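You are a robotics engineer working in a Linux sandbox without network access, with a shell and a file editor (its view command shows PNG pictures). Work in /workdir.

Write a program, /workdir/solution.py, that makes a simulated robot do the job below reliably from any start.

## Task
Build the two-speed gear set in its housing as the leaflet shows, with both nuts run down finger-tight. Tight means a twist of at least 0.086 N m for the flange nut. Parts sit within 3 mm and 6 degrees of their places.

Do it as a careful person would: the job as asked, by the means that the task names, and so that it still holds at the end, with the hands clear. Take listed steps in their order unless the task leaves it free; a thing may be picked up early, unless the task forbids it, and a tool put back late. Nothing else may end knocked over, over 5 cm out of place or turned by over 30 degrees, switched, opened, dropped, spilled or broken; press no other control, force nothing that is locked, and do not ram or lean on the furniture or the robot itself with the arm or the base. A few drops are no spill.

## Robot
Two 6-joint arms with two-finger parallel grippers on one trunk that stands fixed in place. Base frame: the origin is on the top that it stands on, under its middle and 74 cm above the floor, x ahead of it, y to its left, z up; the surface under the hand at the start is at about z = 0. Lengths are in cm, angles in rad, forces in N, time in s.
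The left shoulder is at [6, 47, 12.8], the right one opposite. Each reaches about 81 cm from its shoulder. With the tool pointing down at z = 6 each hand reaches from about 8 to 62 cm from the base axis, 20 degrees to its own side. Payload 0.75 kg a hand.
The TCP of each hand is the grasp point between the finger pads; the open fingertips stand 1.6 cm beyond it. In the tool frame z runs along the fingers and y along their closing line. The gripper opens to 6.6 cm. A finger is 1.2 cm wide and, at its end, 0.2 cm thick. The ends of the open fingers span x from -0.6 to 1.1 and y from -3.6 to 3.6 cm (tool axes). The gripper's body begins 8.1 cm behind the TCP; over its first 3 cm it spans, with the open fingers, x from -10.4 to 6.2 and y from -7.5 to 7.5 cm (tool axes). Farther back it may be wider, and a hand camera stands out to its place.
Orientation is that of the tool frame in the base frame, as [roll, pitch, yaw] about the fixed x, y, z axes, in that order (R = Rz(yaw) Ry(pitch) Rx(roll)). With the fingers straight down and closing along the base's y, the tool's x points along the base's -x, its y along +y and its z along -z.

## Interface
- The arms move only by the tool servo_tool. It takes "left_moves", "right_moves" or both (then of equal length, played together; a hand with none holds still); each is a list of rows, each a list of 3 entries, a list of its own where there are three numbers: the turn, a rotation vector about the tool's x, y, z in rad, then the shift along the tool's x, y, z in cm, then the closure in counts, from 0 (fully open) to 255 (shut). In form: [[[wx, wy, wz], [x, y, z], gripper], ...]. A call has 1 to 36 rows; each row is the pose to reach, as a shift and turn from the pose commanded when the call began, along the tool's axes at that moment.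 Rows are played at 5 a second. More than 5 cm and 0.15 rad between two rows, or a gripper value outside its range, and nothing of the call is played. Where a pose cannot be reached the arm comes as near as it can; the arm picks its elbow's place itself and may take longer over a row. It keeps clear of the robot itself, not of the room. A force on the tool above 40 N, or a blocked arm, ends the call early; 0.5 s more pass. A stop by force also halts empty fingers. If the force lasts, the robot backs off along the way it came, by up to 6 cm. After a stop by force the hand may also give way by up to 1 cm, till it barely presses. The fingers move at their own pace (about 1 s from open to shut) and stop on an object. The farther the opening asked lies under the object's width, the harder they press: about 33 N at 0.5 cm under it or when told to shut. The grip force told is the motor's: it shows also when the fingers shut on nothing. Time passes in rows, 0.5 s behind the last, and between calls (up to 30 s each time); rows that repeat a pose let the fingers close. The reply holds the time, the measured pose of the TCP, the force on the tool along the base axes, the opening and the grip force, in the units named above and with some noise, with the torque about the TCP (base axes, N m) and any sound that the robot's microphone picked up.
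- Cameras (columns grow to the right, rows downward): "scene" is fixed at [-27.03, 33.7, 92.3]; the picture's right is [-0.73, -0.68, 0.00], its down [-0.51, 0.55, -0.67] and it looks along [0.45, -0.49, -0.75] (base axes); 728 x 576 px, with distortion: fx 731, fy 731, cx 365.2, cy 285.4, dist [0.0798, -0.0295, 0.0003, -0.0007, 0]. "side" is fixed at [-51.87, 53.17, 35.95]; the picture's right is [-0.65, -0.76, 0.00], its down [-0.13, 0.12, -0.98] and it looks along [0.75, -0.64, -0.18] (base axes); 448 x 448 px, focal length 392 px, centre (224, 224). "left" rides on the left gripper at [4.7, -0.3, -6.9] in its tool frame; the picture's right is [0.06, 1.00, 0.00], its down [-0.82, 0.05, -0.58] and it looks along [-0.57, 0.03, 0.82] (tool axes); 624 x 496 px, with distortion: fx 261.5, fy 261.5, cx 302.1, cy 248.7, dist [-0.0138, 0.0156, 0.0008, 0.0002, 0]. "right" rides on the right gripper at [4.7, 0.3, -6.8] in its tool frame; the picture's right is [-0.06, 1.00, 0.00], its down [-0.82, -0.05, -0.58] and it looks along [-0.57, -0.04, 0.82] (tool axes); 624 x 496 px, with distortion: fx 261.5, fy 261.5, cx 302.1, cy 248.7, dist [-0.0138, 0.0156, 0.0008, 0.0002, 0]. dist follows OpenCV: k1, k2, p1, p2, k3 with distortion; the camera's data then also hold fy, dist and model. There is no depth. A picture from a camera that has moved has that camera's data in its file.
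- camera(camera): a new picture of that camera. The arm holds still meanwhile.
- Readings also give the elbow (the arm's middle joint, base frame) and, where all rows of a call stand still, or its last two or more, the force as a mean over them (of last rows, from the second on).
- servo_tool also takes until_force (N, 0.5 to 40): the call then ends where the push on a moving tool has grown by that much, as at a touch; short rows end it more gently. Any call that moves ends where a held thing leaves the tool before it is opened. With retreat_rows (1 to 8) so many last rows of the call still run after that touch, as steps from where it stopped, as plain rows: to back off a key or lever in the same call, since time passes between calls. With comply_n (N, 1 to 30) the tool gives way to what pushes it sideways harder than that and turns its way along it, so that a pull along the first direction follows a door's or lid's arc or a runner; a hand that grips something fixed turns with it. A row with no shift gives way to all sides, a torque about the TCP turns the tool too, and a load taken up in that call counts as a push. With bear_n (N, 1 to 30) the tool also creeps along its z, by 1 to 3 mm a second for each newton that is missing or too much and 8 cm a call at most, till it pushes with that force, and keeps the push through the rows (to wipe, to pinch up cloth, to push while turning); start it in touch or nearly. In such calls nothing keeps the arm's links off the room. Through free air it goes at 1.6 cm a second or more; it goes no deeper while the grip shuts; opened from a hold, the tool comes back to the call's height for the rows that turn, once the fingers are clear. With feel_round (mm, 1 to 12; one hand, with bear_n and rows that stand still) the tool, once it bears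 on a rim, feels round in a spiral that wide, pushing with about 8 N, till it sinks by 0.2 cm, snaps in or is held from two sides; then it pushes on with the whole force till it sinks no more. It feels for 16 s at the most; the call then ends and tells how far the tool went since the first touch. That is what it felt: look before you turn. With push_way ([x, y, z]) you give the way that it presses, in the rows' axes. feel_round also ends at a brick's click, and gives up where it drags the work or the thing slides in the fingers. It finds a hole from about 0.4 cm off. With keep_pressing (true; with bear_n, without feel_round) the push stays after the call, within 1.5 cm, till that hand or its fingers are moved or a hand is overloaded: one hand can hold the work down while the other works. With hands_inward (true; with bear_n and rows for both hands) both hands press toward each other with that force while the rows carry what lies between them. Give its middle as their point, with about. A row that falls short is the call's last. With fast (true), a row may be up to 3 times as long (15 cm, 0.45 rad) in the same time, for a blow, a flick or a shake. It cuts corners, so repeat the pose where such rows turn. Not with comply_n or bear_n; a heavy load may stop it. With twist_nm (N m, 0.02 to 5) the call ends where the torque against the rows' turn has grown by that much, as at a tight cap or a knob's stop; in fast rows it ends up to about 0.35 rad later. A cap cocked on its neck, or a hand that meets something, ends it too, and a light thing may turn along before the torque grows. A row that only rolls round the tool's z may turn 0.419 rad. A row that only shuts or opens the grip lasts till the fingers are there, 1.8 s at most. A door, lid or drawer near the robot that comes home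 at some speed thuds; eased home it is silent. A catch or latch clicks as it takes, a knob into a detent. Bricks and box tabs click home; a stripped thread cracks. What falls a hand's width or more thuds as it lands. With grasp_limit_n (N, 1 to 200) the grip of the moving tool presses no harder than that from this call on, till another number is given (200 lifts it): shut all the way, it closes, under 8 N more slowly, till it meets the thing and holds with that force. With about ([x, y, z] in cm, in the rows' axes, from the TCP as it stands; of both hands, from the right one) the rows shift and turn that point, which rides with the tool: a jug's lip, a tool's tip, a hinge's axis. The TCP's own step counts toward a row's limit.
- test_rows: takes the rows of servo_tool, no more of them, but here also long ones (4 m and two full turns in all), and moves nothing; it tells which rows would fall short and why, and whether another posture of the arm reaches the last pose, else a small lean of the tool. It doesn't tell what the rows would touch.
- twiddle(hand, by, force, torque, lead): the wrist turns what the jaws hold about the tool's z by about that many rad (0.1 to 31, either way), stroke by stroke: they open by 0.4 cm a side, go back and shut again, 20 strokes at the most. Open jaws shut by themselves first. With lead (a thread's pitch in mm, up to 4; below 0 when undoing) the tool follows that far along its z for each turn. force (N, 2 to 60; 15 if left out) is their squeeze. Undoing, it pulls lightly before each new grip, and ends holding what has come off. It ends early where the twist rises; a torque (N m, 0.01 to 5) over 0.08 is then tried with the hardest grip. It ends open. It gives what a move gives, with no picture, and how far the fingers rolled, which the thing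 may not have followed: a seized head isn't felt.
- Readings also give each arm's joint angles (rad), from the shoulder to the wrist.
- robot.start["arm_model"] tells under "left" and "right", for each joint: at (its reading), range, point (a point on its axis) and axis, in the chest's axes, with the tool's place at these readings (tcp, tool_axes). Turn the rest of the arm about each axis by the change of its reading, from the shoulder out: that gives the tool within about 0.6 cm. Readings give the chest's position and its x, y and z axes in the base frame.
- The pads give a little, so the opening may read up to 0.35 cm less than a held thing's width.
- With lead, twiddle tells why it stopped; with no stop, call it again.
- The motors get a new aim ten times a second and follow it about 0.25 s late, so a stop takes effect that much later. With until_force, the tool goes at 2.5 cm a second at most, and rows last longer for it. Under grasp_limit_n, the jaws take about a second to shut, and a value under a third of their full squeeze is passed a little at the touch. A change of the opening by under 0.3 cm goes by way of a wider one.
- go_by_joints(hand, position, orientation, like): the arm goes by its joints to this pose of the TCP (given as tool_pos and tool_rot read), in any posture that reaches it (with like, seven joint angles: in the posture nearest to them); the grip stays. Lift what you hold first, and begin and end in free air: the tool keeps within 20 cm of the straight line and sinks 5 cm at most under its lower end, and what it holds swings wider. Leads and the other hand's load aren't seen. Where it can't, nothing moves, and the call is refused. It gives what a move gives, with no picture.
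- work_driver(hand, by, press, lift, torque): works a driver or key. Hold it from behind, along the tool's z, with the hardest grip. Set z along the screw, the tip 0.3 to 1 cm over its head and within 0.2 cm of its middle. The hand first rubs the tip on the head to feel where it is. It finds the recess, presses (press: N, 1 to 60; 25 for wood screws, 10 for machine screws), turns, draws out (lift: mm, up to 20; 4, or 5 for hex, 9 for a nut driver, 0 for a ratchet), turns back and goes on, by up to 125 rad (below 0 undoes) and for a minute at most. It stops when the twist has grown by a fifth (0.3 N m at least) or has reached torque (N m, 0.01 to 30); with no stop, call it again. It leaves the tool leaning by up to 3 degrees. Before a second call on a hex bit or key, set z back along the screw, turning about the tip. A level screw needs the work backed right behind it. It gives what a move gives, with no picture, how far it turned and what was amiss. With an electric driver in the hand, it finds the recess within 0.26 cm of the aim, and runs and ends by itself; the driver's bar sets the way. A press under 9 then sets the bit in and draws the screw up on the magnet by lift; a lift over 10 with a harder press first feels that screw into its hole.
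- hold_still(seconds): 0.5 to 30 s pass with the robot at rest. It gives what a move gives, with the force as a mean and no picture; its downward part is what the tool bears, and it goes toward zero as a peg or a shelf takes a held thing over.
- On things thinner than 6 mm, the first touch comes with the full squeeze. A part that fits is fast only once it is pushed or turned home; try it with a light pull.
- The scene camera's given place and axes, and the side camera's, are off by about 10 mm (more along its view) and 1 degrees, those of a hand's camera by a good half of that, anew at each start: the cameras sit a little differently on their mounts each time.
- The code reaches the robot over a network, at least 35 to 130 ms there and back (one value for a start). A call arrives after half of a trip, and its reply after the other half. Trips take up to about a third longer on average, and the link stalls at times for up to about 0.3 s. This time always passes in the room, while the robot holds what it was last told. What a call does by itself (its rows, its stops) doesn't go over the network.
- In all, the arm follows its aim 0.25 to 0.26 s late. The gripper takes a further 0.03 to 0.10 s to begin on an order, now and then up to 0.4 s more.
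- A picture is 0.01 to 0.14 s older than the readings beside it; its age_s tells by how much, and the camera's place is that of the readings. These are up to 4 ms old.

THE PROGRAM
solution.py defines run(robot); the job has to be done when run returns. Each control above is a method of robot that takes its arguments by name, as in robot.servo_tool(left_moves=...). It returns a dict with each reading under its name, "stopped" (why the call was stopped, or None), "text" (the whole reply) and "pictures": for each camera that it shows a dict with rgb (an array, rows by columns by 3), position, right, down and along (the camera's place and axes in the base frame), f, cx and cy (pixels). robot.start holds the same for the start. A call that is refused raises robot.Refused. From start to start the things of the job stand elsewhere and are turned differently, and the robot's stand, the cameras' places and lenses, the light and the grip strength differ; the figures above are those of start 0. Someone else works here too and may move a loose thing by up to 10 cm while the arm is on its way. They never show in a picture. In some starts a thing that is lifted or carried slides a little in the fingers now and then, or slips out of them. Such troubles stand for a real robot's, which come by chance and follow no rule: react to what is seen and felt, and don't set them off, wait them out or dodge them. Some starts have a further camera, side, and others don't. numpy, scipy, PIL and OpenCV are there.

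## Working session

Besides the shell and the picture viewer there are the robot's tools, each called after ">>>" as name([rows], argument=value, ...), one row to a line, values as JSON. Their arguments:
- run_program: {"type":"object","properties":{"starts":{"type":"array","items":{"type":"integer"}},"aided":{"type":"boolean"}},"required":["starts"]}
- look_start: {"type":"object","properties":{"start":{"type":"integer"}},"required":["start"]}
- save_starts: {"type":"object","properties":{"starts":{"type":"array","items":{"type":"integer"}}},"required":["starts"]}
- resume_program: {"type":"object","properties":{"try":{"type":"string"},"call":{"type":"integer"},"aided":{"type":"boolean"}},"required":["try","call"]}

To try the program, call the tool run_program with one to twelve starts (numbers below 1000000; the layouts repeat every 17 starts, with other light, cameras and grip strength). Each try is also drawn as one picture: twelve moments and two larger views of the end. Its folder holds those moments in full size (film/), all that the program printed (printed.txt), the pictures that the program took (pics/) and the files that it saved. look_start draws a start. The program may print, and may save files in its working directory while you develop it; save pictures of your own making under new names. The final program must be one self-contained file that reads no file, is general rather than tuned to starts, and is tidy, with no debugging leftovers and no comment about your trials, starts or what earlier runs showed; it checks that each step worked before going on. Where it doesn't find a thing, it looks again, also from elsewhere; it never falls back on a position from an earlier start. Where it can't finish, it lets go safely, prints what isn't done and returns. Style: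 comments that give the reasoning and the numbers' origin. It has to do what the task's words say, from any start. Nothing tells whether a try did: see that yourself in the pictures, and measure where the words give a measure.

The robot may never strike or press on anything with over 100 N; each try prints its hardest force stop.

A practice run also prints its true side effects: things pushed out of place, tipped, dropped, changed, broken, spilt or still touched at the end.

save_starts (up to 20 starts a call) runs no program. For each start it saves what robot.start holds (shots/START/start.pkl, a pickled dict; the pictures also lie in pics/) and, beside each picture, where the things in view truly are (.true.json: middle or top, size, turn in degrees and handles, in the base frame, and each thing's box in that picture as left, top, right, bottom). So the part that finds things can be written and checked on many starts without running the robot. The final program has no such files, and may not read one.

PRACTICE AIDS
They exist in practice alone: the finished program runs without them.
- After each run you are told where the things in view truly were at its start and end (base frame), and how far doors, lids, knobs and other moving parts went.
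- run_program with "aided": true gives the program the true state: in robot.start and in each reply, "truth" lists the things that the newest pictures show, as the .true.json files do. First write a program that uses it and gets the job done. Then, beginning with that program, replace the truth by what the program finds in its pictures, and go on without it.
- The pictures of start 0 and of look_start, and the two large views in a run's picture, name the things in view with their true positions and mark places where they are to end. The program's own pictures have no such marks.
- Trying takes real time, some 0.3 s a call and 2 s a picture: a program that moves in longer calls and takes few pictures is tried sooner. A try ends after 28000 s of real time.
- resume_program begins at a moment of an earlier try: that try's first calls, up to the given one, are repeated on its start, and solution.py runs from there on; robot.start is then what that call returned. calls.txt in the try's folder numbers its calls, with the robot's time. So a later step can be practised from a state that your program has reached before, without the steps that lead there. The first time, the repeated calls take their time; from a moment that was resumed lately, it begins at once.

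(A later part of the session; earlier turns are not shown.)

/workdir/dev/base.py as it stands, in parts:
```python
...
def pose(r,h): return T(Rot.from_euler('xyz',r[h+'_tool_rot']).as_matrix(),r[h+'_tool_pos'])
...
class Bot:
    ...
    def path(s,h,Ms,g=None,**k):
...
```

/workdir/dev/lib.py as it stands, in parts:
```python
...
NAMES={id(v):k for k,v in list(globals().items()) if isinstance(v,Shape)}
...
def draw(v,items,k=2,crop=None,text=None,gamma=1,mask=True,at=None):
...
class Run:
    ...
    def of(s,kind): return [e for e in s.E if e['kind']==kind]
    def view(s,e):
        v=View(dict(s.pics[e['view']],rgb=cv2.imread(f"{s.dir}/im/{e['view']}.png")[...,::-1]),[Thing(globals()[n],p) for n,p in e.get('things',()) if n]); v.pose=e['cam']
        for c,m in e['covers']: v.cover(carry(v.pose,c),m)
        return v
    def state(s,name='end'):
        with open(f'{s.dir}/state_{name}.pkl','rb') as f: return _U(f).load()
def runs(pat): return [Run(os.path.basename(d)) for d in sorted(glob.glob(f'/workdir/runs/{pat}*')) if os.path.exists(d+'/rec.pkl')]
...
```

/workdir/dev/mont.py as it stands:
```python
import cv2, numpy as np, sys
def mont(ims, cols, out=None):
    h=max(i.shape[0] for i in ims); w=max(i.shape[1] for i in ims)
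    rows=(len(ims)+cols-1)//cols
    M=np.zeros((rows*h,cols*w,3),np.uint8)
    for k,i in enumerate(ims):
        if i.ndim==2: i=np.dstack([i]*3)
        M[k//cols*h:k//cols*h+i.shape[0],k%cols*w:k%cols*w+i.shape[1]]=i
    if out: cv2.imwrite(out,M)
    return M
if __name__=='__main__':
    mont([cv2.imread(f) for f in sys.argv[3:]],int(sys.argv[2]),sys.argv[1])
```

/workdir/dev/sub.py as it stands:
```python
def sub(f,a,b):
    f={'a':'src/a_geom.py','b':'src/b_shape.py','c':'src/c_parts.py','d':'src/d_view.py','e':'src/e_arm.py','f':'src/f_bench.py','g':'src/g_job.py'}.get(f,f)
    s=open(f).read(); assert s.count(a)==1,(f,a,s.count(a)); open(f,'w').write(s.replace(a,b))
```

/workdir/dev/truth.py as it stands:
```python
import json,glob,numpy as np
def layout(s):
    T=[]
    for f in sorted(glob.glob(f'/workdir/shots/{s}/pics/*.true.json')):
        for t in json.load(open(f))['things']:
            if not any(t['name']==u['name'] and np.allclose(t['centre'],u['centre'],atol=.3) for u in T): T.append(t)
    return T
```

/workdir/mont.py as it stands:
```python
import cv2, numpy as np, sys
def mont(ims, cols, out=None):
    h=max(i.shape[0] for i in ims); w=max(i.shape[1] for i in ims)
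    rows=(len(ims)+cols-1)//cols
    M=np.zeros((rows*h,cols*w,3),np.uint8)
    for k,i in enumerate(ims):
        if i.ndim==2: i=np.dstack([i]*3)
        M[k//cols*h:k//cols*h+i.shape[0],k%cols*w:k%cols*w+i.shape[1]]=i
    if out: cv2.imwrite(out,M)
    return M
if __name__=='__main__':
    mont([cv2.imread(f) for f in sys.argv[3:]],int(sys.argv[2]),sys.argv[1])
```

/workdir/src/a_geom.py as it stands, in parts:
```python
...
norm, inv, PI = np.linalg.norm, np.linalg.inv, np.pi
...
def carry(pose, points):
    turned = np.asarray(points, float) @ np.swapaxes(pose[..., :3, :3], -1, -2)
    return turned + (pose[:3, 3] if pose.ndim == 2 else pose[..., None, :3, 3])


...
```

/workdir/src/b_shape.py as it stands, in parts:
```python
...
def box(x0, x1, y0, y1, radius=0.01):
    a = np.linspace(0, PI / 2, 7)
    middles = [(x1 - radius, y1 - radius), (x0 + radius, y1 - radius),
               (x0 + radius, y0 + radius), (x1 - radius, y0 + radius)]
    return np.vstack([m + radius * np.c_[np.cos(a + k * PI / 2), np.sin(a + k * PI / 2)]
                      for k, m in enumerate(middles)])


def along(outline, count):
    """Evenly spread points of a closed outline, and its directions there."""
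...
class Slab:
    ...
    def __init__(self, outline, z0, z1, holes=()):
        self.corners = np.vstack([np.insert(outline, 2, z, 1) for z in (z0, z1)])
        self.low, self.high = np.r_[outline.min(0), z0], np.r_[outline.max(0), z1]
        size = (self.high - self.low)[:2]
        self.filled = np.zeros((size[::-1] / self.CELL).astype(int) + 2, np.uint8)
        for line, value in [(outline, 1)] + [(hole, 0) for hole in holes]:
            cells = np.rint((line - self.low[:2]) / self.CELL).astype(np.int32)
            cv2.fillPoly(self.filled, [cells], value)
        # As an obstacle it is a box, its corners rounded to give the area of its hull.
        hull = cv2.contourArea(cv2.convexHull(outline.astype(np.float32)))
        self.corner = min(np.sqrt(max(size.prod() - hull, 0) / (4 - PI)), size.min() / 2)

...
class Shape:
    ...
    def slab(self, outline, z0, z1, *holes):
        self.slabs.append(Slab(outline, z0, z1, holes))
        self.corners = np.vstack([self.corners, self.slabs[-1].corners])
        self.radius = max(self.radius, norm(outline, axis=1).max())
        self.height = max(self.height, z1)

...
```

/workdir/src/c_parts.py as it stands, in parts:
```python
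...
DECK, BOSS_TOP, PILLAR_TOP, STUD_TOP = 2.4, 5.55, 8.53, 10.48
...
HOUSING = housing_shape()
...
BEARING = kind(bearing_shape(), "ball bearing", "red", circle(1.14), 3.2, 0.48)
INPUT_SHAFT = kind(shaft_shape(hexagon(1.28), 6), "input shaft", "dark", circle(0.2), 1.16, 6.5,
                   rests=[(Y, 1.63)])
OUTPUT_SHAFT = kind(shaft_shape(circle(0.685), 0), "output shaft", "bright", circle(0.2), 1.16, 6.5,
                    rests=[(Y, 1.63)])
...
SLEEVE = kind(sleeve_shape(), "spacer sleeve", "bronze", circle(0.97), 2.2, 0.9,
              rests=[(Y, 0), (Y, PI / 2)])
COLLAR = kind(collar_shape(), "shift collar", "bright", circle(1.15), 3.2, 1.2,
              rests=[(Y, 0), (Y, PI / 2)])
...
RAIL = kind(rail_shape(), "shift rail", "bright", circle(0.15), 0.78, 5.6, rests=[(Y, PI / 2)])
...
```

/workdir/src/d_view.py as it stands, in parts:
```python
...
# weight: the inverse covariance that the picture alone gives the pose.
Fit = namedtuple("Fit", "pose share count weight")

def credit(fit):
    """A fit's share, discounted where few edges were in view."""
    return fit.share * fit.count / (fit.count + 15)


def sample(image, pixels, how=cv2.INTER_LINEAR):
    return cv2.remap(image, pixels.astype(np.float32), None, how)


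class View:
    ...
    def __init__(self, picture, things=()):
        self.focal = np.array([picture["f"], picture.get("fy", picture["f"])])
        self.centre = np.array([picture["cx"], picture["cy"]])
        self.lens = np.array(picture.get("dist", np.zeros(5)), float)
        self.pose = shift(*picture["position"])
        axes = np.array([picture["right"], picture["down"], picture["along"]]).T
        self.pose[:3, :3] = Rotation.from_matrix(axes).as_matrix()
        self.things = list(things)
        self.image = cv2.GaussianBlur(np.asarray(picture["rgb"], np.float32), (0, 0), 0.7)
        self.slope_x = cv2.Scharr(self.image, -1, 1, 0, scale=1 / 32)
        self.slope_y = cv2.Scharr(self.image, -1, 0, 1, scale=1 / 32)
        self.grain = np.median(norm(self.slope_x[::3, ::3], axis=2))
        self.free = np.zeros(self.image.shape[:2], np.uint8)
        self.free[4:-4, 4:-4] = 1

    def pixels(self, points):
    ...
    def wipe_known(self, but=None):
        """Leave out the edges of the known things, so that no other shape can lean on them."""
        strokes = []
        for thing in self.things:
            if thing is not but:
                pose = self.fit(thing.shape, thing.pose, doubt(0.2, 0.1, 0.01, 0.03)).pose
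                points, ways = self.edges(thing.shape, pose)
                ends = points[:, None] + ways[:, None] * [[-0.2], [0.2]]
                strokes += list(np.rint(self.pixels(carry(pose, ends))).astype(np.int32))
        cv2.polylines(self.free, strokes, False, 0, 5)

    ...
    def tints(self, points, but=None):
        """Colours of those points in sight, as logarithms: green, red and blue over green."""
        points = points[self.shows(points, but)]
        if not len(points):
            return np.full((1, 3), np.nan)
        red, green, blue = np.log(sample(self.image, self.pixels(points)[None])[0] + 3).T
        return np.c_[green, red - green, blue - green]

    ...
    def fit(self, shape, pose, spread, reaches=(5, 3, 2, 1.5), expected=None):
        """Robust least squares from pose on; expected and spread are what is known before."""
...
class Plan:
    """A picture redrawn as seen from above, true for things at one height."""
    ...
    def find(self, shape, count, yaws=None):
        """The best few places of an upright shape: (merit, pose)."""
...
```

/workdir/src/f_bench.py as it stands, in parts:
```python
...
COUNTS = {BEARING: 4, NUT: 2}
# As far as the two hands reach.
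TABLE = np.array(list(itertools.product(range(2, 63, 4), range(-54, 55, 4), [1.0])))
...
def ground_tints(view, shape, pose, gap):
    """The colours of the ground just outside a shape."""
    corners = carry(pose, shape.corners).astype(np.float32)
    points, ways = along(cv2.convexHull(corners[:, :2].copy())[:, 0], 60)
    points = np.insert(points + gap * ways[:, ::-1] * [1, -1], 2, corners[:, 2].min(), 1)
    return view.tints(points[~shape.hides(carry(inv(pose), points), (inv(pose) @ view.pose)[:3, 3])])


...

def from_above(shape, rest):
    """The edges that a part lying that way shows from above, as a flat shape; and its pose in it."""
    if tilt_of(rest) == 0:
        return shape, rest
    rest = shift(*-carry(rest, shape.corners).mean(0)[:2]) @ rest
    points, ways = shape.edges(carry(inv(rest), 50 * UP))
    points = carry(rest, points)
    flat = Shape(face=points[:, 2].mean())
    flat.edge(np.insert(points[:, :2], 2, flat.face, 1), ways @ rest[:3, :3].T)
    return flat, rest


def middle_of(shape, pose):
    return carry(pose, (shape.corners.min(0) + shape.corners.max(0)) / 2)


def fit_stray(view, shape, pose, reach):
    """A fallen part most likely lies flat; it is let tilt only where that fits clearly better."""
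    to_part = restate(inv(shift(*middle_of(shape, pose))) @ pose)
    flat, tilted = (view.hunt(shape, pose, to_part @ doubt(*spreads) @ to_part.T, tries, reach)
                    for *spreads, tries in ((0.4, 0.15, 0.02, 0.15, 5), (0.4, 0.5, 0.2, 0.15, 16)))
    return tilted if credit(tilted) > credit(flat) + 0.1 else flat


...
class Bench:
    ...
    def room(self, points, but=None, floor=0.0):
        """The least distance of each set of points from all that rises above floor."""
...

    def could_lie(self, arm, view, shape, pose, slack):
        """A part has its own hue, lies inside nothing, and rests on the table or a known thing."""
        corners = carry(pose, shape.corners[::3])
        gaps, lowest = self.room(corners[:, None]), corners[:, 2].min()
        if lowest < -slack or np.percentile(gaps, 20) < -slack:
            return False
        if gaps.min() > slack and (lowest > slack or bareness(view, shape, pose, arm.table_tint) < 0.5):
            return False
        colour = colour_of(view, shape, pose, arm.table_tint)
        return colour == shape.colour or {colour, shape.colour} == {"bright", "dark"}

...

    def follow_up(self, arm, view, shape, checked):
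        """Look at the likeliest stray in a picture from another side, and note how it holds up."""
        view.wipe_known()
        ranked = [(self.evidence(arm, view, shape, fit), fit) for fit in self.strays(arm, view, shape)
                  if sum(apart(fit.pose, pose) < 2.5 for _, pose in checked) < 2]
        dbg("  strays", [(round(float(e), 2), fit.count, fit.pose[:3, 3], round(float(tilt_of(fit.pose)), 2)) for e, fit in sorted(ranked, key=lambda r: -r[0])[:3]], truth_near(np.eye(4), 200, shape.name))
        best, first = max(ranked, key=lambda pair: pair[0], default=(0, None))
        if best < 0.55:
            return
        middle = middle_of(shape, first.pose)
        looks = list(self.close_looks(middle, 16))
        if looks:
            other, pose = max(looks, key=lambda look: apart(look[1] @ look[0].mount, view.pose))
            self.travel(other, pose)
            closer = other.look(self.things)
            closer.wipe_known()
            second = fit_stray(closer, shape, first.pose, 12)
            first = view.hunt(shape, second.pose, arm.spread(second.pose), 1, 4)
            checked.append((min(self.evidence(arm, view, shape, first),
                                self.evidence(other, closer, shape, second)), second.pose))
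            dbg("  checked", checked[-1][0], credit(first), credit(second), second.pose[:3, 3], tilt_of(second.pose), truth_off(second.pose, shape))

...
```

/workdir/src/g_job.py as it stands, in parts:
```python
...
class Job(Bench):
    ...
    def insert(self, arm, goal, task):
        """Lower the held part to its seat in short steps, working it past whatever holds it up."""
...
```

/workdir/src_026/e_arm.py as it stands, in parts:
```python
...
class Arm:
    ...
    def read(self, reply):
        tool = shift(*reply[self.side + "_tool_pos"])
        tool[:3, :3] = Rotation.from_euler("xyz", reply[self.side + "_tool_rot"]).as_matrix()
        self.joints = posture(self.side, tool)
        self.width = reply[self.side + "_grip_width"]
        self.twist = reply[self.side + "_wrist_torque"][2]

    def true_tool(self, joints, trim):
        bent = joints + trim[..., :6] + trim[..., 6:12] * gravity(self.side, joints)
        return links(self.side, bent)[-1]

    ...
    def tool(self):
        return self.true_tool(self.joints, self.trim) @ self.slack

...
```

View /workdir/v/a.png

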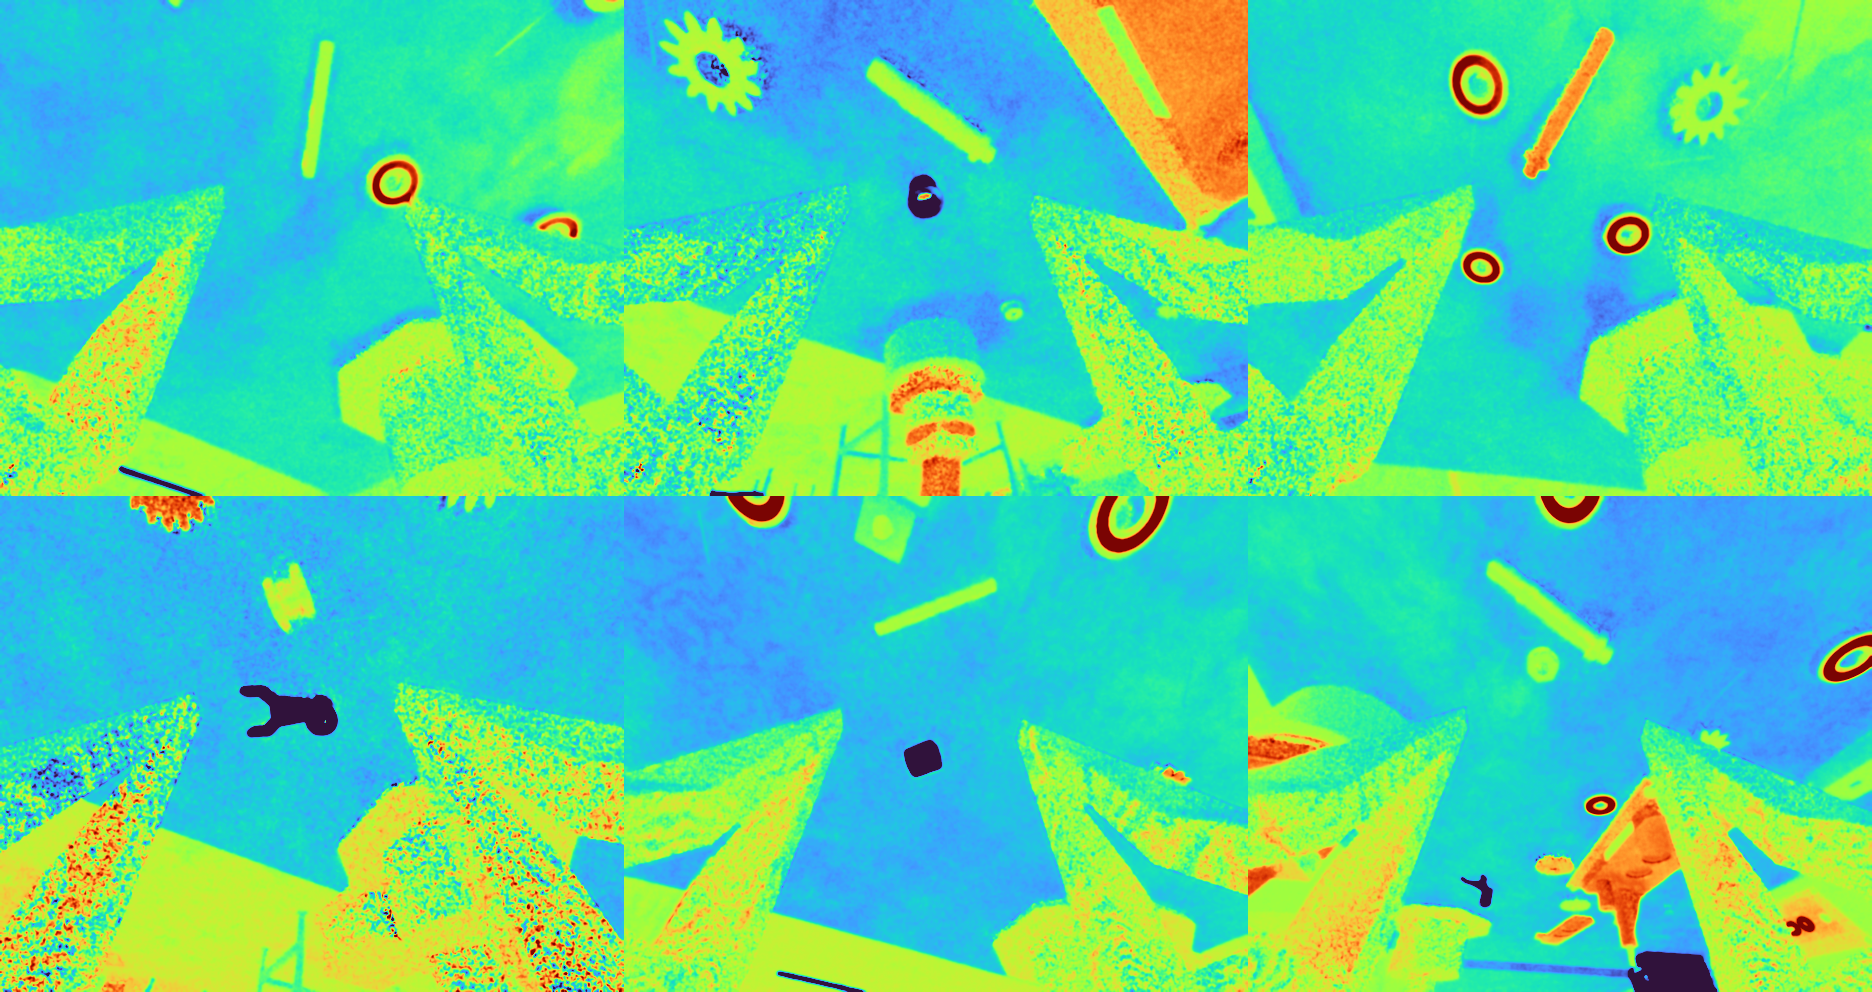

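```bash
cd /workdir && cat > t.py <<'E'
import sys; sys.path.insert(0,'/workdir/dev')
exec(open('/workdir/dev/lib.py').read())
# hue of each kind of part relative to the table, over many runs
from collections import defaultdict
H=defaultdict(list)
for R in runs('02[4568]'):
    try: job=R.state(0)
    except Exception as x: continue
    for e in R.of('look')[:12]:
        v=R.view(e); arm=[a for a in job.arms if a.side in e['view']][0]; v.pose=arm.true_tool(e['joints'],arm.trim)@arm.mount; v.things=job.things
        for t in job.things:
            if norm(v.pose[:3,3]-t.pose[:3,3])>35: continue
            P=carry(t.pose,t.shape.patch if t.shape is not HOUSING else np.insert(along(box(-11,11,-6,6),40)[0],2,.95,1))
            c=v.tints(P,(t.shape,t.pose))
            if len(c)>15:
                c=np.median(c,0)-arm.table_tint; H[NAMES[id(t.shape)]].append([c[0],c[1]+c[2],c[1]-c[2]])
                g=np.median(ground_tints(v,t.shape,t.pose,.6),0)-arm.table_tint
                if not getattr(t,'rack',0) and t.shape.height<3: H['table'].append([g[0],g[1]+g[2],g[1]-g[2]])
for k,v in H.items(): print('%-14s'%k,len(v),*np.nanpercentile(v,[2,10,50,90,98],axis=0).T.round(2))
E
python t.py
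```

```text
HOUSING        146 [-1.21 -1.12 -0.81 -0.49 -0.3 ] [0.15 0.15 0.18 0.19 0.19] [-0.06 -0.04 -0.01  0.01  0.02]
BEARING        99 [-0.89 -0.75 -0.45 -0.12  0.06] [0.3  0.38 0.58 0.69 0.76] [0.37 0.56 0.96 1.27 1.47]
table          442 [-0.51 -0.36 -0.12  0.06  0.16] [-0.02 -0.01  0.    0.02  0.02] [-0.02 -0.01 -0.    0.01  0.02]
RAIL           32 [-0.14 -0.01  0.11  0.32  0.39] [0.05 0.06 0.09 0.11 0.13] [0.01 0.03 0.06 0.09 0.1 ]
SMALL_DRIVEN   34 [-0.08  0.01  0.14  0.31  0.38] [0.09 0.09 0.1  0.11 0.12] [0.01 0.03 0.07 0.09 0.09]
COLLAR         35 [-0.01  0.05  0.25  0.47  0.53] [0.08 0.09 0.11 0.12 0.14] [-0.01  0.    0.03  0.09  0.1 ]
NUT            107 [-0.11  0.01  0.23  0.45  0.49] [0.07 0.08 0.09 0.11 0.12] [0.   0.01 0.03 0.09 0.11]
RACK           14 [0.17 0.2  0.4  0.47 0.49] [0.05 0.05 0.08 0.11 0.12] [0.02 0.02 0.06 0.14 0.14]
OUTPUT_SHAFT   14 [-0.14 -0.08  0.16  0.32  0.35] [0.07 0.08 0.1  0.11 0.11] [0.03 0.04 0.06 0.11 0.12]
LARGE_DRIVEN   37 [0.17 0.27 0.45 0.5  0.52] [0.06 0.06 0.09 0.11 0.13] [-0.04  0.    0.03  0.07  0.1 ]
FORK           8 [0.1  0.11 0.29 0.48 0.56] [-0.63 -0.58 -0.4  -0.35 -0.31] [0.47 0.51 0.61 1.22 1.27]
SMALL_DRIVE    22 [-1.66 -1.55 -1.44 -0.98 -0.67] [0.14 0.16 0.18 0.2  0.21] [-0.07 -0.05 -0.02 -0.    0.  ]
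PLATE          16 [-0.33 -0.27 -0.14  0.04  0.06] [0.19 0.2  0.21 0.22 0.22] [-0.2  -0.2  -0.18 -0.17 -0.17]
SLEEVE         45 [-0.73 -0.49 -0.25 -0.1   0.01] [-0.52 -0.41 -0.31 -0.13 -0.05] [0.74 0.83 1.03 1.21 1.43]
LARGE_DRIVE    25 [-1.62 -1.5  -0.73 -0.37 -0.24] [0.19 0.2  0.21 0.22 0.22] [-0.11 -0.09 -0.07 -0.02 -0.01]
```

```bash
cd /workdir && cat > t.py <<'E'
exec(open('dev/sub.py').read())
sub('d','''        self.image = cv2.GaussianBlur(np.asarray(picture["rgb"], np.float32), (0, 0), 0.7)
        self.slope_x = cv2.Scharr(self.image, -1, 1, 0, scale=1 / 32)
        self.slope_y = cv2.Scharr(self.image, -1, 0, 1, scale=1 / 32)
        self.grain = np.median(norm(self.slope_x[::3, ::3], axis=2))
        self.free = np.zeros(self.image.shape[:2], np.uint8)
        self.free[4:-4, 4:-4] = 1
''','''        self.take(cv2.GaussianBlur(np.asarray(picture["rgb"], np.float32), (0, 0), 0.7))
        self.free = np.zeros(self.image.shape[:2], np.uint8)
        self.free[4:-4, 4:-4] = 1

    def take(self, image):
        self.image = image
        self.slope_x = cv2.Scharr(image, -1, 1, 0, scale=1 / 32)
        self.slope_y = cv2.Scharr(image, -1, 0, 1, scale=1 / 32)
        self.grain = np.median(norm(self.slope_x[::3, ::3], axis=2))

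    def stress_hue(self, table_tint):
        """Add a channel for the hue: round steel on the table shows its outline in nothing else."""
        red, blue = np.exp(-table_tint[1:])
        self.take(np.dstack([self.image, self.image @ np.float32([red, -2, blue]) * HUE_GAIN]))
''')
sub('d','Fit = namedtuple','HUE_GAIN = 10\nFit = namedtuple')
sub('b','''        # As an obstacle it is a box''','''        rows, columns = np.nonzero(cv2.erode(self.filled, np.ones((7, 7), np.uint8), borderValue=0))
        heights = np.random.default_rng(0).uniform(z0, z1, len(rows))
        self.inside = np.c_[self.low[:2] + self.CELL * np.c_[columns, rows], heights][::len(rows) // 30]
        # As an obstacle it is a box''')
s=open('src/f_bench.py').read()
a=s.index('    def could_lie('); b=s.index('    def follow_up(')
s=s[:a]+'''    def could_lie(self, shape, pose, slack):
        """A part lies inside nothing, and rests on the table or on something known."""
        corners = carry(pose, shape.corners[::3])
        gaps = self.room(corners[:, None])
        return (min(corners[:, 2].min(), np.percentile(gaps, 20)) > -slack
                and min(corners[:, 2].min(), gaps.min()) < slack)

    def evidence(self, arm, view, shape, fit):
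        """From 0 to 1, what speaks for a fallen part: its edges, and its hue against the ground."""
        return (self.could_lie(shape, fit.pose, 0.55) * credit(fit)
                * contrast(view, shape, fit.pose, arm.table_tint))

    def strays(self, arm, view, shape):
        """Fits of a part that has fallen, however it lies and whatever it lies on."""
        for rest in shape.rests:
            flat, rest = from_above(shape, rest)
            for ground in (0, 1.2, DECK, 9.5) + (4, 6, 8) * (flat is shape):
                plan = Plan(view, arm.tool[:3, 3], 20 - ground, ground + flat.face, 0.125)
                for merit, place in plan.find(flat, 10):
                    pose = place @ rest
                    if (merit > 0.15 and self.could_lie(shape, pose, 0.9)
                            and contrast(view, shape, pose, arm.table_tint) > 0.25):
                        yield fit_stray(view, shape, pose, 6)

'''+s[b:]
open('src/f_bench.py','w').write(s)
sub('f','''def from_above(''','''def contrast(view, shape, pose, table_tint):
    """From 0 to 1, how well a part's hue fills its outline and ends there."""
    low, high = HUES[shape.colour] + table_tint[1:].sum()
    inside = shape.patch if shape is BEARING else np.vstack([slab.inside for slab in shape.slabs])
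    alone = copy.copy(view)
    alone.things, alone.free = [], view.unwiped
    within, around = (np.mean(abs(tints[:, 1:].sum(1) - (low + high) / 2) < (high - low) / 2)
                      for tints in (view.tints(carry(pose, inside), (shape, pose)),
                                    ground_tints(alone, shape, pose, 0.4)))
    return within * (1 - around) ** 2


def from_above(''')
sub('f','''# As far as the two hands''','''# The logarithm of red times blue over green squared, less the table's. Shade does not change it.
HUES = {"bronze": (-1.5, -0.08), "bright": (0.055, 0.15), "dark": (0.14, 0.3), "red": (0.25, 1.5)}
# As far as the two hands''')
sub('d','''        cv2.polylines(self.free, strokes, False, 0, 5)''','''        self.unwiped = self.free.copy()
        cv2.polylines(self.free, strokes, False, 0, 5)''')
sub('f','''        view.wipe_known()
''','''        view.stress_hue(arm.table_tint)
        view.wipe_known()
''')
sub('f','''            closer.wipe_known()
''','''            closer.stress_hue(other.table_tint)
            closer.wipe_known()
''')
E
python t.py; cat > dev/stray.py <<'E'
import sys; sys.path.insert(0,'/workdir/dev')
exec(open('/workdir/dev/lib.py').read())
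ims=[]
CASES={'028_start4':[(0,SLEEVE,[67,69]),(4,RAIL,[94,96,98,101,103,108,112,124,129,146,187]),(5,OUTPUT_SHAFT,[216,221,224,226,231]),(6,INPUT_SHAFT,[246,248])],
'028_start6':[(0,SLEEVE,[69,71]),(1,COLLAR,[98,100,102,105,107]),(4,RAIL,[137,139,141,145,150,159,166]),(5,OUTPUT_SHAFT,[184,189,191,193,199,212]),(6,INPUT_SHAFT,[226])]}
for run in sys.argv[1:]:
    R=Run(run)
    for k,shape,ids in CASES[run]:
        job=R.state(k); job.loose=[t for t in job.loose if t.shape is not shape]
        for n in ids:
            e=[e for e in R.of('look') if e['view'].startswith('%d_'%n)][0]
            v=R.view(e); v.things=job.things; arm=[a for a in job.arms if a.side in e['view']][0]; arm.joints=e['joints']; t=time.time()
            v.stress_hue(arm.table_tint); v.wipe_known()
            F=sorted([(job.evidence(arm,v,shape,f),f) for f in job.strays(arm,v,shape)],key=lambda p:-p[0])
            print(n,shape.name,'%.1fs'%(time.time()-t),*['%.2f(%.2f) %s'%(e,credit(f),middle_of(shape,f.pose).round(1)) for e,f in F[:3]],sep='  ')
            if F: ims.append(draw(v,[(shape,F[0][1].pose)],2,310,text='%d %.2f'%(n,F[0][0]),mask=False))
    mont(ims,6,'v/%s.png'%run[-1])
E
python dev/stray.py 028_start4 > /tmp/a & python dev/stray.py 028_start6; wait; cat /tmp/a
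```

```text
/workdir/src/d_view.py:92: RuntimeWarning: invalid value encountered in log
  red, green, blue = np.log(sample(self.image, self.pixels(points)[None])[0] + 3).T
Traceback (most recent call last):
  File "/workdir/dev/stray.py", line 14, in <module>
    F=sorted([(job.evidence(arm,v,shape,f),f) for f in job.strays(arm,v,shape)],key=lambda p:-p[0])
                                                       ~~~~~~~~~~^^^^^^^^^^^^^
  File "/workdir/src/f_bench.py", line 294, in strays
    and contrast(view, shape, pose, arm.table_tint) > 0.25):
        ~~~~~~~~^^^^^^^^^^^^^^^^^^^^^^^^^^^^^^^^^^^
  File "/workdir/src/f_bench.py", line 40, in contrast
    for tints in (view.tints(carry(pose, inside), (shape, pose)),
                  ~~~~~~~~~~^^^^^^^^^^^^^^^^^^^^^^^^^^^^^^^^^^^^
  File "/workdir/src/d_view.py", line 92, in tints
    red, green, blue = np.log(sample(self.image, self.pixels(points)[None])[0] + 3).T
    ^^^^^^^^^^^^^^^^
ValueError: too many values to unpack (expected 3)
/workdir/src/d_view.py:92: RuntimeWarning: invalid value encountered in log
  red, green, blue = np.log(sample(self.image, self.pixels(points)[None])[0] + 3).T
Traceback (most recent call last):
  File "/workdir/dev/stray.py", line 14, in <module>
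    F=sorted([(job.evidence(arm,v,shape,f),f) for f in job.strays(arm,v,shape)],key=lambda p:-p[0])
                                                       ~~~~~~~~~~^^^^^^^^^^^^^
  File "/workdir/src/f_bench.py", line 294, in strays
    and contrast(view, shape, pose, arm.table_tint) > 0.25):
        ~~~~~~~~^^^^^^^^^^^^^^^^^^^^^^^^^^^^^^^^^^^
  File "/workdir/src/f_bench.py", line 40, in contrast
    for tints in (view.tints(carry(pose, inside), (shape, pose)),
                  ~~~~~~~~~~^^^^^^^^^^^^^^^^^^^^^^^^^^^^^^^^^^^^
  File "/workdir/src/d_view.py", line 92, in tints
    red, green, blue = np.log(sample(self.image, self.pixels(points)[None])[0] + 3).T
    ^^^^^^^^^^^^^^^^
ValueError: too many values to unpack (expected 3)
```

View /workdir/v/6.png

```text
The path /workdir/v/6.png does not exist. Please provide a valid path.
```

```bash
cd /workdir && sed -i 's/self.pixels(points)\[None\])\[0\] + 3).T/self.pixels(points)[None])[0, :, :3] + 3).T/' src/d_view.py; python dev/stray.py 028_start4 > /tmp/a & python dev/stray.py 028_start6; wait; cat /tmp/a
```

```text
69  spacer sleeve  3.5s  0.34(0.51) [17.3 32.2  0.9]  0.33(0.49) [17.3 32.2  0.9]  0.30(0.44) [17.4 32.7  1.2]
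71  spacer sleeve  3.3s  0.11(0.42) [17.4 32.8  1.3]  0.09(0.39) [17.4 32.8  1. ]  0.00(0.45) [17.5 33.   0.1]
98  shift collar  3.8s  0.47(0.53) [ 18.8 -23.6   1.7]  0.39(0.46) [ 18.9 -23.6   1.6]  0.11(0.26) [ 18.3 -23.4   0.9]
100  shift collar  4.4s  0.43(0.56) [ 18.9 -23.4   1.5]  0.14(0.32) [  5.2 -36.5   2.2]  0.12(0.20) [ 18.4 -23.1   0.9]
102  shift collar  6.0s  0.30(0.44) [ 18.6 -23.8   1.7]  0.27(0.41) [ 18.6 -23.8   1.7]  0.14(0.27) [  4.  -37.4   1.8]
105  shift collar  4.1s  0.32(0.47) [ 19.3 -23.    1.7]  0.22(0.33) [ 18.8 -23.5   0.9]  0.18(0.49) [24.7 -6.9  1.9]
107  shift collar  6.4s  0.35(0.45) [ 18.8 -23.5   1.6]  0.35(0.53) [ 19.3 -23.    2. ]  0.14(0.26) [  9.5 -37.1   2.7]
137  shift rail  6.4s  0.38(0.40) [36.9 22.8  0.4]  0.22(0.31) [36.6 22.2  0.4]  0.16(0.20) [38.4 24.   0.4]
139  shift rail  6.4s  0.36(0.37) [36.7 22.9  0.4]  0.23(0.42) [35.6 21.9  0.4]  0.20(0.35) [38.  24.3  0.4]
141  shift rail  6.2s  0.36(0.40) [37.1 22.9  0.3]  0.00(0.38) [37.7 23.5 -0.9]  0.00(0.36) [36.4 22.2  0.5]
145  shift rail  6.1s  0.22(0.33) [37.2 22.5  0.4]  0.20(0.26) [35.5 21.3  0.4]
150  shift rail  6.0s  0.44(0.44) [37.1 22.9  0.3]  0.00(0.35) [36.2 22.   0.7]  0.00(0.62) [38.  23.5 -1. ]
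159  shift rail  5.8s  0.26(0.69) [55.9 12.9  0.4]  0.17(0.71) [56.1  0.4  0.4]
166  shift rail  5.6s  0.38(0.42) [36.9 22.9  0.3]  0.30(0.37) [36.9 22.8  0.7]  0.00(0.48) [37.1 23.7 -0.6]
184  output shaft  4.8s  0.17(0.51) [12.8 13.8  0.9]  0.07(0.52) [36.8 23.3  0.8]  0.04(0.47) [35.9 23.2  2.2]
189  output shaft  4.9s  0.35(0.44) [12.8 13.8  0.9]  0.18(0.33) [11.6 14.2  0.7]  0.11(0.24) [15.  12.7  0.8]
191  output shaft  4.9s  0.30(0.41) [12.9 13.7  0.9]  0.18(0.36) [11.4 13.9  0.9]
193  output shaft  4.4s  0.32(0.40) [12.5 13.   0.9]
199  output shaft  4.7s  0.36(0.41) [12.9 13.9  0.8]  0.16(0.29) [14.1 13.4  0.8]
212  output shaft  4.7s  0.20(0.49) [12.5 13.6  0.8]  0.00(0.40) [12.5 40.5  0.8]
226  input shaft  5.1s  0.60(0.76) [21.9 20.8  1. ]  0.20(0.45) [23.4 21.3  0.7]
67  spacer sleeve  3.4s  0.49(0.58) [ 32.8 -34.7   1.2]  0.16(0.25) [ 32.7 -34.6   1. ]  0.15(0.24) [ 33.  -34.7   1. ]
69  spacer sleeve  3.2s  0.28(0.36) [ 33.1 -34.7   0.9]  0.22(0.34) [ 33.2 -34.8   1.2]  0.17(0.42) [ 33.4 -34.6   1. ]
94  shift rail  6.5s  0.00(0.53) [32.  35.7 -0.6]  0.00(0.44) [31.4 36.6 -0.3]  0.00(0.38) [32.6 34.7 -0.3]
96  shift rail  6.5s  0.61(0.61) [31.6 35.9  0.3]  0.06(0.29) [15.8 48.9  0.2]  0.00(0.49) [30.8 37.2 -0.7]
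98  shift rail  6.7s  0.58(0.58) [31.5 36.   0.4]  0.25(0.34) [30.6 37.5  0.3]  0.19(0.30) [32.5 34.4  0.3]
101  shift rail  6.6s  0.55(0.55) [31.6 35.8  0.4]  0.00(0.51) [30.9 36.9 -0.3]  0.00(0.52) [32.2 34.8 -0.6]
103  shift rail  6.6s  0.00(0.65) [31.6 35.9 -0.9]  0.00(0.51) [32.3 34.6 -0.7]  0.00(0.48) [31.  36.9 -0.5]
108  shift rail  6.2s  0.43(0.45) [31.7 36.   0.4]  0.00(0.41) [31.2 37.1 -0.8]  0.00(0.52) [32.  35.7 -0.6]
112  shift rail  6.4s  0.54(0.54) [31.2 36.2  0.3]  0.04(0.23) [39.5 29.9  2.8]  0.01(0.06) [20.6 26.5  0.4]
124  shift rail  6.0s  0.31(0.43) [31.5 36.   0.4]  0.18(0.31) [32.3 35.   0.4]  0.00(0.47) [31.6 36.9 -0.2]
129  shift rail  6.4s  0.35(0.39) [55.5 17.3  0.4]  0.31(0.36) [55.6  7.7  0.4]  0.00(0.32) [54.6 14.2  0.3]
146  shift rail  5.2s
187  shift rail  5.4s  0.00(0.04) [24.3 12.4  1.6]  0.00(0.45) [28.3 18.1  1.6]
216  output shaft  4.6s  0.34(0.42) [17.9 15.7  0.8]  0.31(0.33) [18.3 14.1  0.7]
221  output shaft  4.7s  0.40(0.45) [18.3 14.4  0.9]  0.15(0.27) [17.9 15.8  0.6]
224  output shaft  5.1s  0.42(0.44) [18.2 14.2  0.7]  0.21(0.36) [18.  15.7  1. ]  0.10(0.32) [25.1 -0.8  2. ]
226  output shaft  4.6s  0.45(0.46) [18.1 14.2  0.7]  0.16(0.31) [18.1 15.8  0.9]
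231  output shaft  4.9s  0.35(0.38) [18.3 14.3  0.8]  0.20(0.37) [18.3 15.8  0.7]
246  input shaft  6.0s  0.62(0.70) [20.8 24.8  0.9]  0.22(0.43) [20.2 23.7  1.1]  0.15(0.33) [25.1  9.6  2.1]
248  input shaft  5.0s  0.63(0.72) [20.7 24.8  0.9]  0.20(0.42) [20.2 23.5  0.8]  0.13(0.30) [21.7 27.1  0.9]
```

View /workdir/v/6.png

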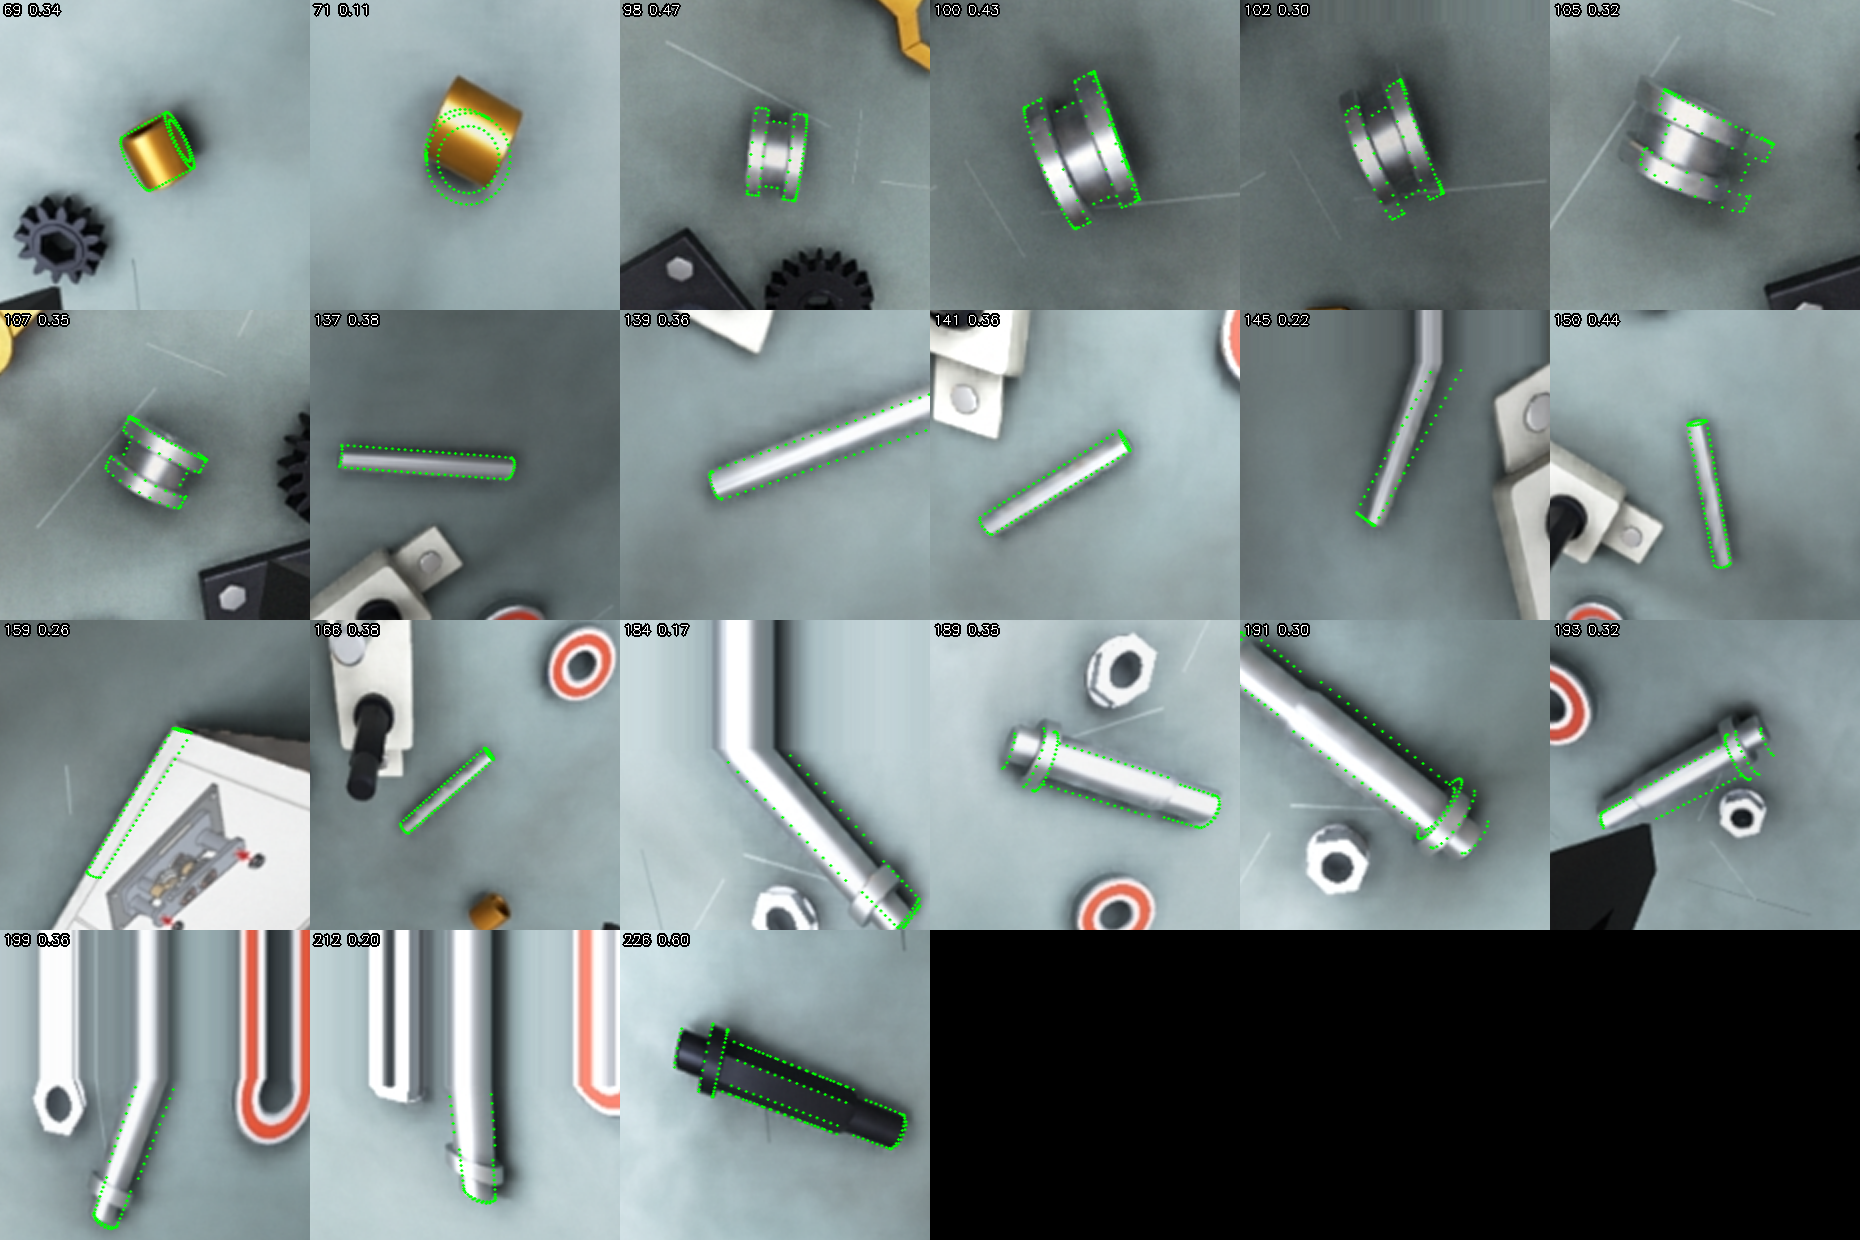

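```bash
cd /workdir && cat > t.py <<'E'
exec(open('dev/sub.py').read())
sub('d','''    def stress_hue(self, table_tint):
        """Add a channel for the hue: round steel on the table shows its outline in nothing else."""
        red, blue = np.exp(-table_tint[1:])
        self.take(np.dstack([self.image, self.image @ np.float32([red, -2, blue]) * HUE_GAIN]))
''','''    def single_out(self, colour, table_tint):
        """Mark what has a colour's hue. Round steel shows its outline in nothing else."""
        mix, low, high = HUES[colour]
        hue = np.log(self.image + 3) @ mix - table_tint[1:] @ mix[::2]
        self.marked = cv2.medianBlur(np.float32(np.clip(np.minimum(hue - low, high - hue) / 0.06 + 0.5, 0, 1)), 3)
        self.marked[self.free == 0] = np.nan
        if colour == "bright":
            self.take(np.dstack([0.25 * self.image, 120 * cv2.GaussianBlur(np.nan_to_num(self.marked), (0, 0), 0.7)]))
''')
sub('d','HUE_GAIN = 10\n','''# Mixes of the logarithms of red, green and blue that shade does not change, and the range that a
# colour has in them, less the table's value.
HUES = {"bronze": ((1, 0, -1), 0.2, 9), "red": ((1, -2, 1), 0.27, 9),
        "bright": ((1, -2, 1), 0.055, 0.155), "dark": ((1, -2, 1), 0.13, 0.3)}
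''')
s=open('src/f_bench.py').read()
a=s.index('# The logarithm of red times'); b=s.index('# As far as the two hands'); s=s[:a]+s[b:]
a=s.index('def contrast('); b=s.index('def from_above('); s=s[:a]+'''def contrast(view, shape, pose):
    """From 0 to 1, how well the marked hue fills a part's outline and ends there."""
    inside = carry(pose, shape.patch if shape is BEARING else np.vstack([slab.inside for slab in shape.slabs]))
    hull = cv2.convexHull(np.float32(view.pixels(carry(pose, shape.corners))))[:, 0]
    points, ways = along(hull, 60)
    gap = 0.25 * view.focal[0] / norm(view.pose[:3, 3] - pose[:3, 3])
    within, around = (np.nan_to_num(sample(view.marked, pixels[None]), nan=0.4).mean()
                      for pixels in (view.pixels(inside), points + gap * ways[:, ::-1] * [1, -1]))
    return within * (1 - around) ** 2


'''+s[b:]
s=s.replace('contrast(view, shape, fit.pose, arm.table_tint)','contrast(view, shape, fit.pose)').replace('contrast(view, shape, pose, arm.table_tint)','contrast(view, shape, pose)')
s=s.replace('stress_hue(','single_out(shape.colour, ')
open('src/f_bench.py','w').write(s)
sub('f','return tilted if credit(tilted) > credit(flat) + 0.1 else flat','''sunk = carry(tilted.pose, shape.corners)[:, 2].min() < -0.35
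    return flat if sunk or credit(tilted) < credit(flat) + 0.1 else tilted''')
sub('dev/stray.py','stress_hue(','single_out(shape.colour,')
E
python t.py; python dev/stray.py 028_start4 > /tmp/a & python dev/stray.py 028_start6; wait; cat /tmp/a
```

```text
69  spacer sleeve  3.4s  0.66(0.66) [17.3 32.3  1.1]  0.65(0.65) [17.3 32.3  1.1]  0.39(0.42) [17.4 32.3  1.1]
71  spacer sleeve  2.6s  0.42(0.44) [17.4 32.1  1.4]  0.34(0.35) [17.3 32.1  1.1]  0.12(0.41) [17.4 32.9  1.2]
98  shift collar  3.6s  0.46(0.55) [ 18.8 -23.7   1.8]  0.20(0.31) [ 19.4 -23.5   1. ]  0.16(0.31) [ 19.1 -23.8   1. ]
100  shift collar  3.2s  0.41(0.50) [ 18.7 -23.7   1.8]  0.22(0.29) [ 18.7 -23.4   1.1]  0.07(0.22) [ 18.9 -22.5   0.9]
102  shift collar  3.1s  0.45(0.53) [ 18.7 -23.6   1.8]  0.15(0.30) [ 19.  -23.8   1. ]
105  shift collar  3.6s  0.33(0.39) [ 18.8 -23.6   1.9]  0.17(0.31) [ 19.2 -23.9   1.2]  0.14(0.27) [ 19.2 -24.    1.1]
107  shift collar  4.1s  0.37(0.44) [ 18.8 -23.5   1.6]  0.20(0.35) [ 19.4 -23.7   0.9]  0.09(0.33) [  9.3 -36.4   3.6]
137  shift rail  6.3s  0.65(0.66) [37.  22.8  0.4]  0.30(0.45) [38.2 23.9  0.3]  0.18(0.33) [35.6 21.4  0.3]
139  shift rail  6.3s  0.62(0.66) [36.9 22.9  0.4]  0.27(0.43) [35.5 21.5  0.2]  0.26(0.40) [38.2 24.2  0.2]
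141  shift rail  6.2s  0.66(0.67) [36.9 22.9  0.4]  0.34(0.46) [36.1 22.2  0.3]  0.31(0.43) [38.1 24.1  0.3]
145  shift rail  5.7s  0.49(0.68) [36.8 22.5  0.3]  0.31(0.43) [35.4 21.1  0.3]
150  shift rail  6.2s  0.70(0.71) [37.  22.9  0.3]  0.39(0.52) [36.  21.9  0.4]  0.31(0.47) [38.2 24.   0.3]
159  shift rail  5.9s
166  shift rail  6.4s  0.70(0.72) [36.8 23.   0.3]  0.66(0.69) [36.9 23.1  0.3]  0.46(0.57) [36.1 22.3  0.4]
184  output shaft  7.0s  0.22(0.46) [12.7 13.5  0.8]  0.14(0.47) [24.5 -0.1  1.9]  0.11(0.38) [24.9 -1.   0.8]
189  output shaft  5.6s  0.33(0.39) [12.8 13.6  0.9]  0.18(0.40) [14.6 12.9  0.9]  0.14(0.32) [10.6 14.4  0.9]
191  output shaft  5.9s  0.38(0.41) [12.9 13.4  0.7]  0.18(0.34) [11.6 14.   0.9]  0.00(0.41) [-4.7  1.6  0.9]
193  output shaft  4.8s  0.30(0.39) [12.8 13.4  0.9]  0.17(0.35) [11.5 13.6  0.9]
199  output shaft  5.4s  0.21(0.34) [14.1 13.1  0.8]  0.17(0.45) [12.7 13.5  0.8]  0.09(0.38) [26.1  2.5  2. ]
212  output shaft  6.1s  0.14(0.56) [12.6 13.6  0.8]  0.14(0.33) [13.  40.9  2. ]  0.12(0.47) [12.1 39.9  2. ]
226  input shaft  5.5s  0.61(0.75) [21.9 20.8  1. ]  0.20(0.44) [23.4 21.3  0.6]  0.11(0.28) [19.4 19.9  0.8]
67  spacer sleeve  2.8s  0.65(0.66) [ 32.9 -34.7   1.1]  0.23(0.36) [ 33.  -34.6   1.2]  0.13(0.36) [ 32.6 -35.    0.8]
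69  spacer sleeve  2.5s  0.27(0.47) [ 33.2 -34.6   0.7]  0.10(0.38) [ 33.4 -35.    1. ]  0.09(0.30) [ 32.5 -35.1   1.1]
94  shift rail  5.6s  0.70(0.72) [31.7 35.9  0.5]  0.33(0.49) [30.8 37.3  0.5]  0.27(0.37) [32.7 34.2  0.4]
96  shift rail  6.1s  0.66(0.67) [31.6 35.9  0.5]  0.40(0.60) [32.5 34.4  0.4]  0.23(0.35) [30.7 37.4  0.5]
98  shift rail  6.4s  0.60(0.62) [31.5 36.   0.5]  0.21(0.32) [30.5 37.5  0.5]  0.00(0.59) [31.6 35.7  1.1]
101  shift rail  6.5s  0.67(0.69) [31.5 35.9  0.6]  0.32(0.47) [30.9 37.   0.5]  0.31(0.47) [32.6 34.1  0.4]
103  shift rail  6.5s  0.72(0.73) [31.6 35.8  0.4]  0.32(0.49) [30.7 37.2  0.4]  0.28(0.39) [32.5 34.2  0.4]
108  shift rail  6.3s  0.67(0.68) [31.5 36.   0.5]  0.33(0.50) [30.8 37.3  0.4]  0.32(0.52) [32.6 34.3  0.4]
112  shift rail  5.8s  0.68(0.72) [31.2 36.2  0.3]  0.32(0.49) [30.5 37.4  0.3]  0.28(0.51) [32.4 34.3  0.4]
124  shift rail  5.9s  0.61(0.64) [31.4 36.1  0.4]
129  shift rail  6.0s
146  shift rail  6.6s  0.04(0.23) [24.7  7.7  1.6]  0.03(0.20) [25.5 10.7  2.8]  0.02(0.24) [25.2  8.8  2.8]
187  shift rail  6.1s  0.00(0.32) [24.9 12.4  2.8]
216  output shaft  6.0s  0.49(0.52) [18.3 14.1  0.5]  0.20(0.39) [18.  15.5  0.7]  0.20(0.49) [24.9 -2.6  2. ]
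221  output shaft  5.5s  0.39(0.42) [18.1 14.3  0.8]  0.15(0.28) [18.1 15.6  1. ]  0.13(0.29) [18.3 11.9  0.9]
224  output shaft  4.9s  0.36(0.38) [18.1 14.2  0.8]  0.13(0.27) [17.8 15.7  1. ]
226  output shaft  5.6s  0.43(0.44) [18.1 14.2  0.8]  0.16(0.31) [17.9 15.8  0.7]  0.10(0.40) [25.5 -1.7  0.8]
231  output shaft  5.2s  0.33(0.35) [18.2 14.3  0.8]  0.20(0.36) [18.2 15.8  0.8]
246  input shaft  6.0s  0.63(0.71) [20.8 24.8  0.9]  0.21(0.43) [20.3 23.7  1.1]  0.16(0.36) [21.6 26.6  0.8]
248  input shaft  5.2s  0.70(0.78) [20.7 24.8  0.9]  0.20(0.43) [20.  23.5  0.9]  0.14(0.33) [21.7 27.1  0.9]
```

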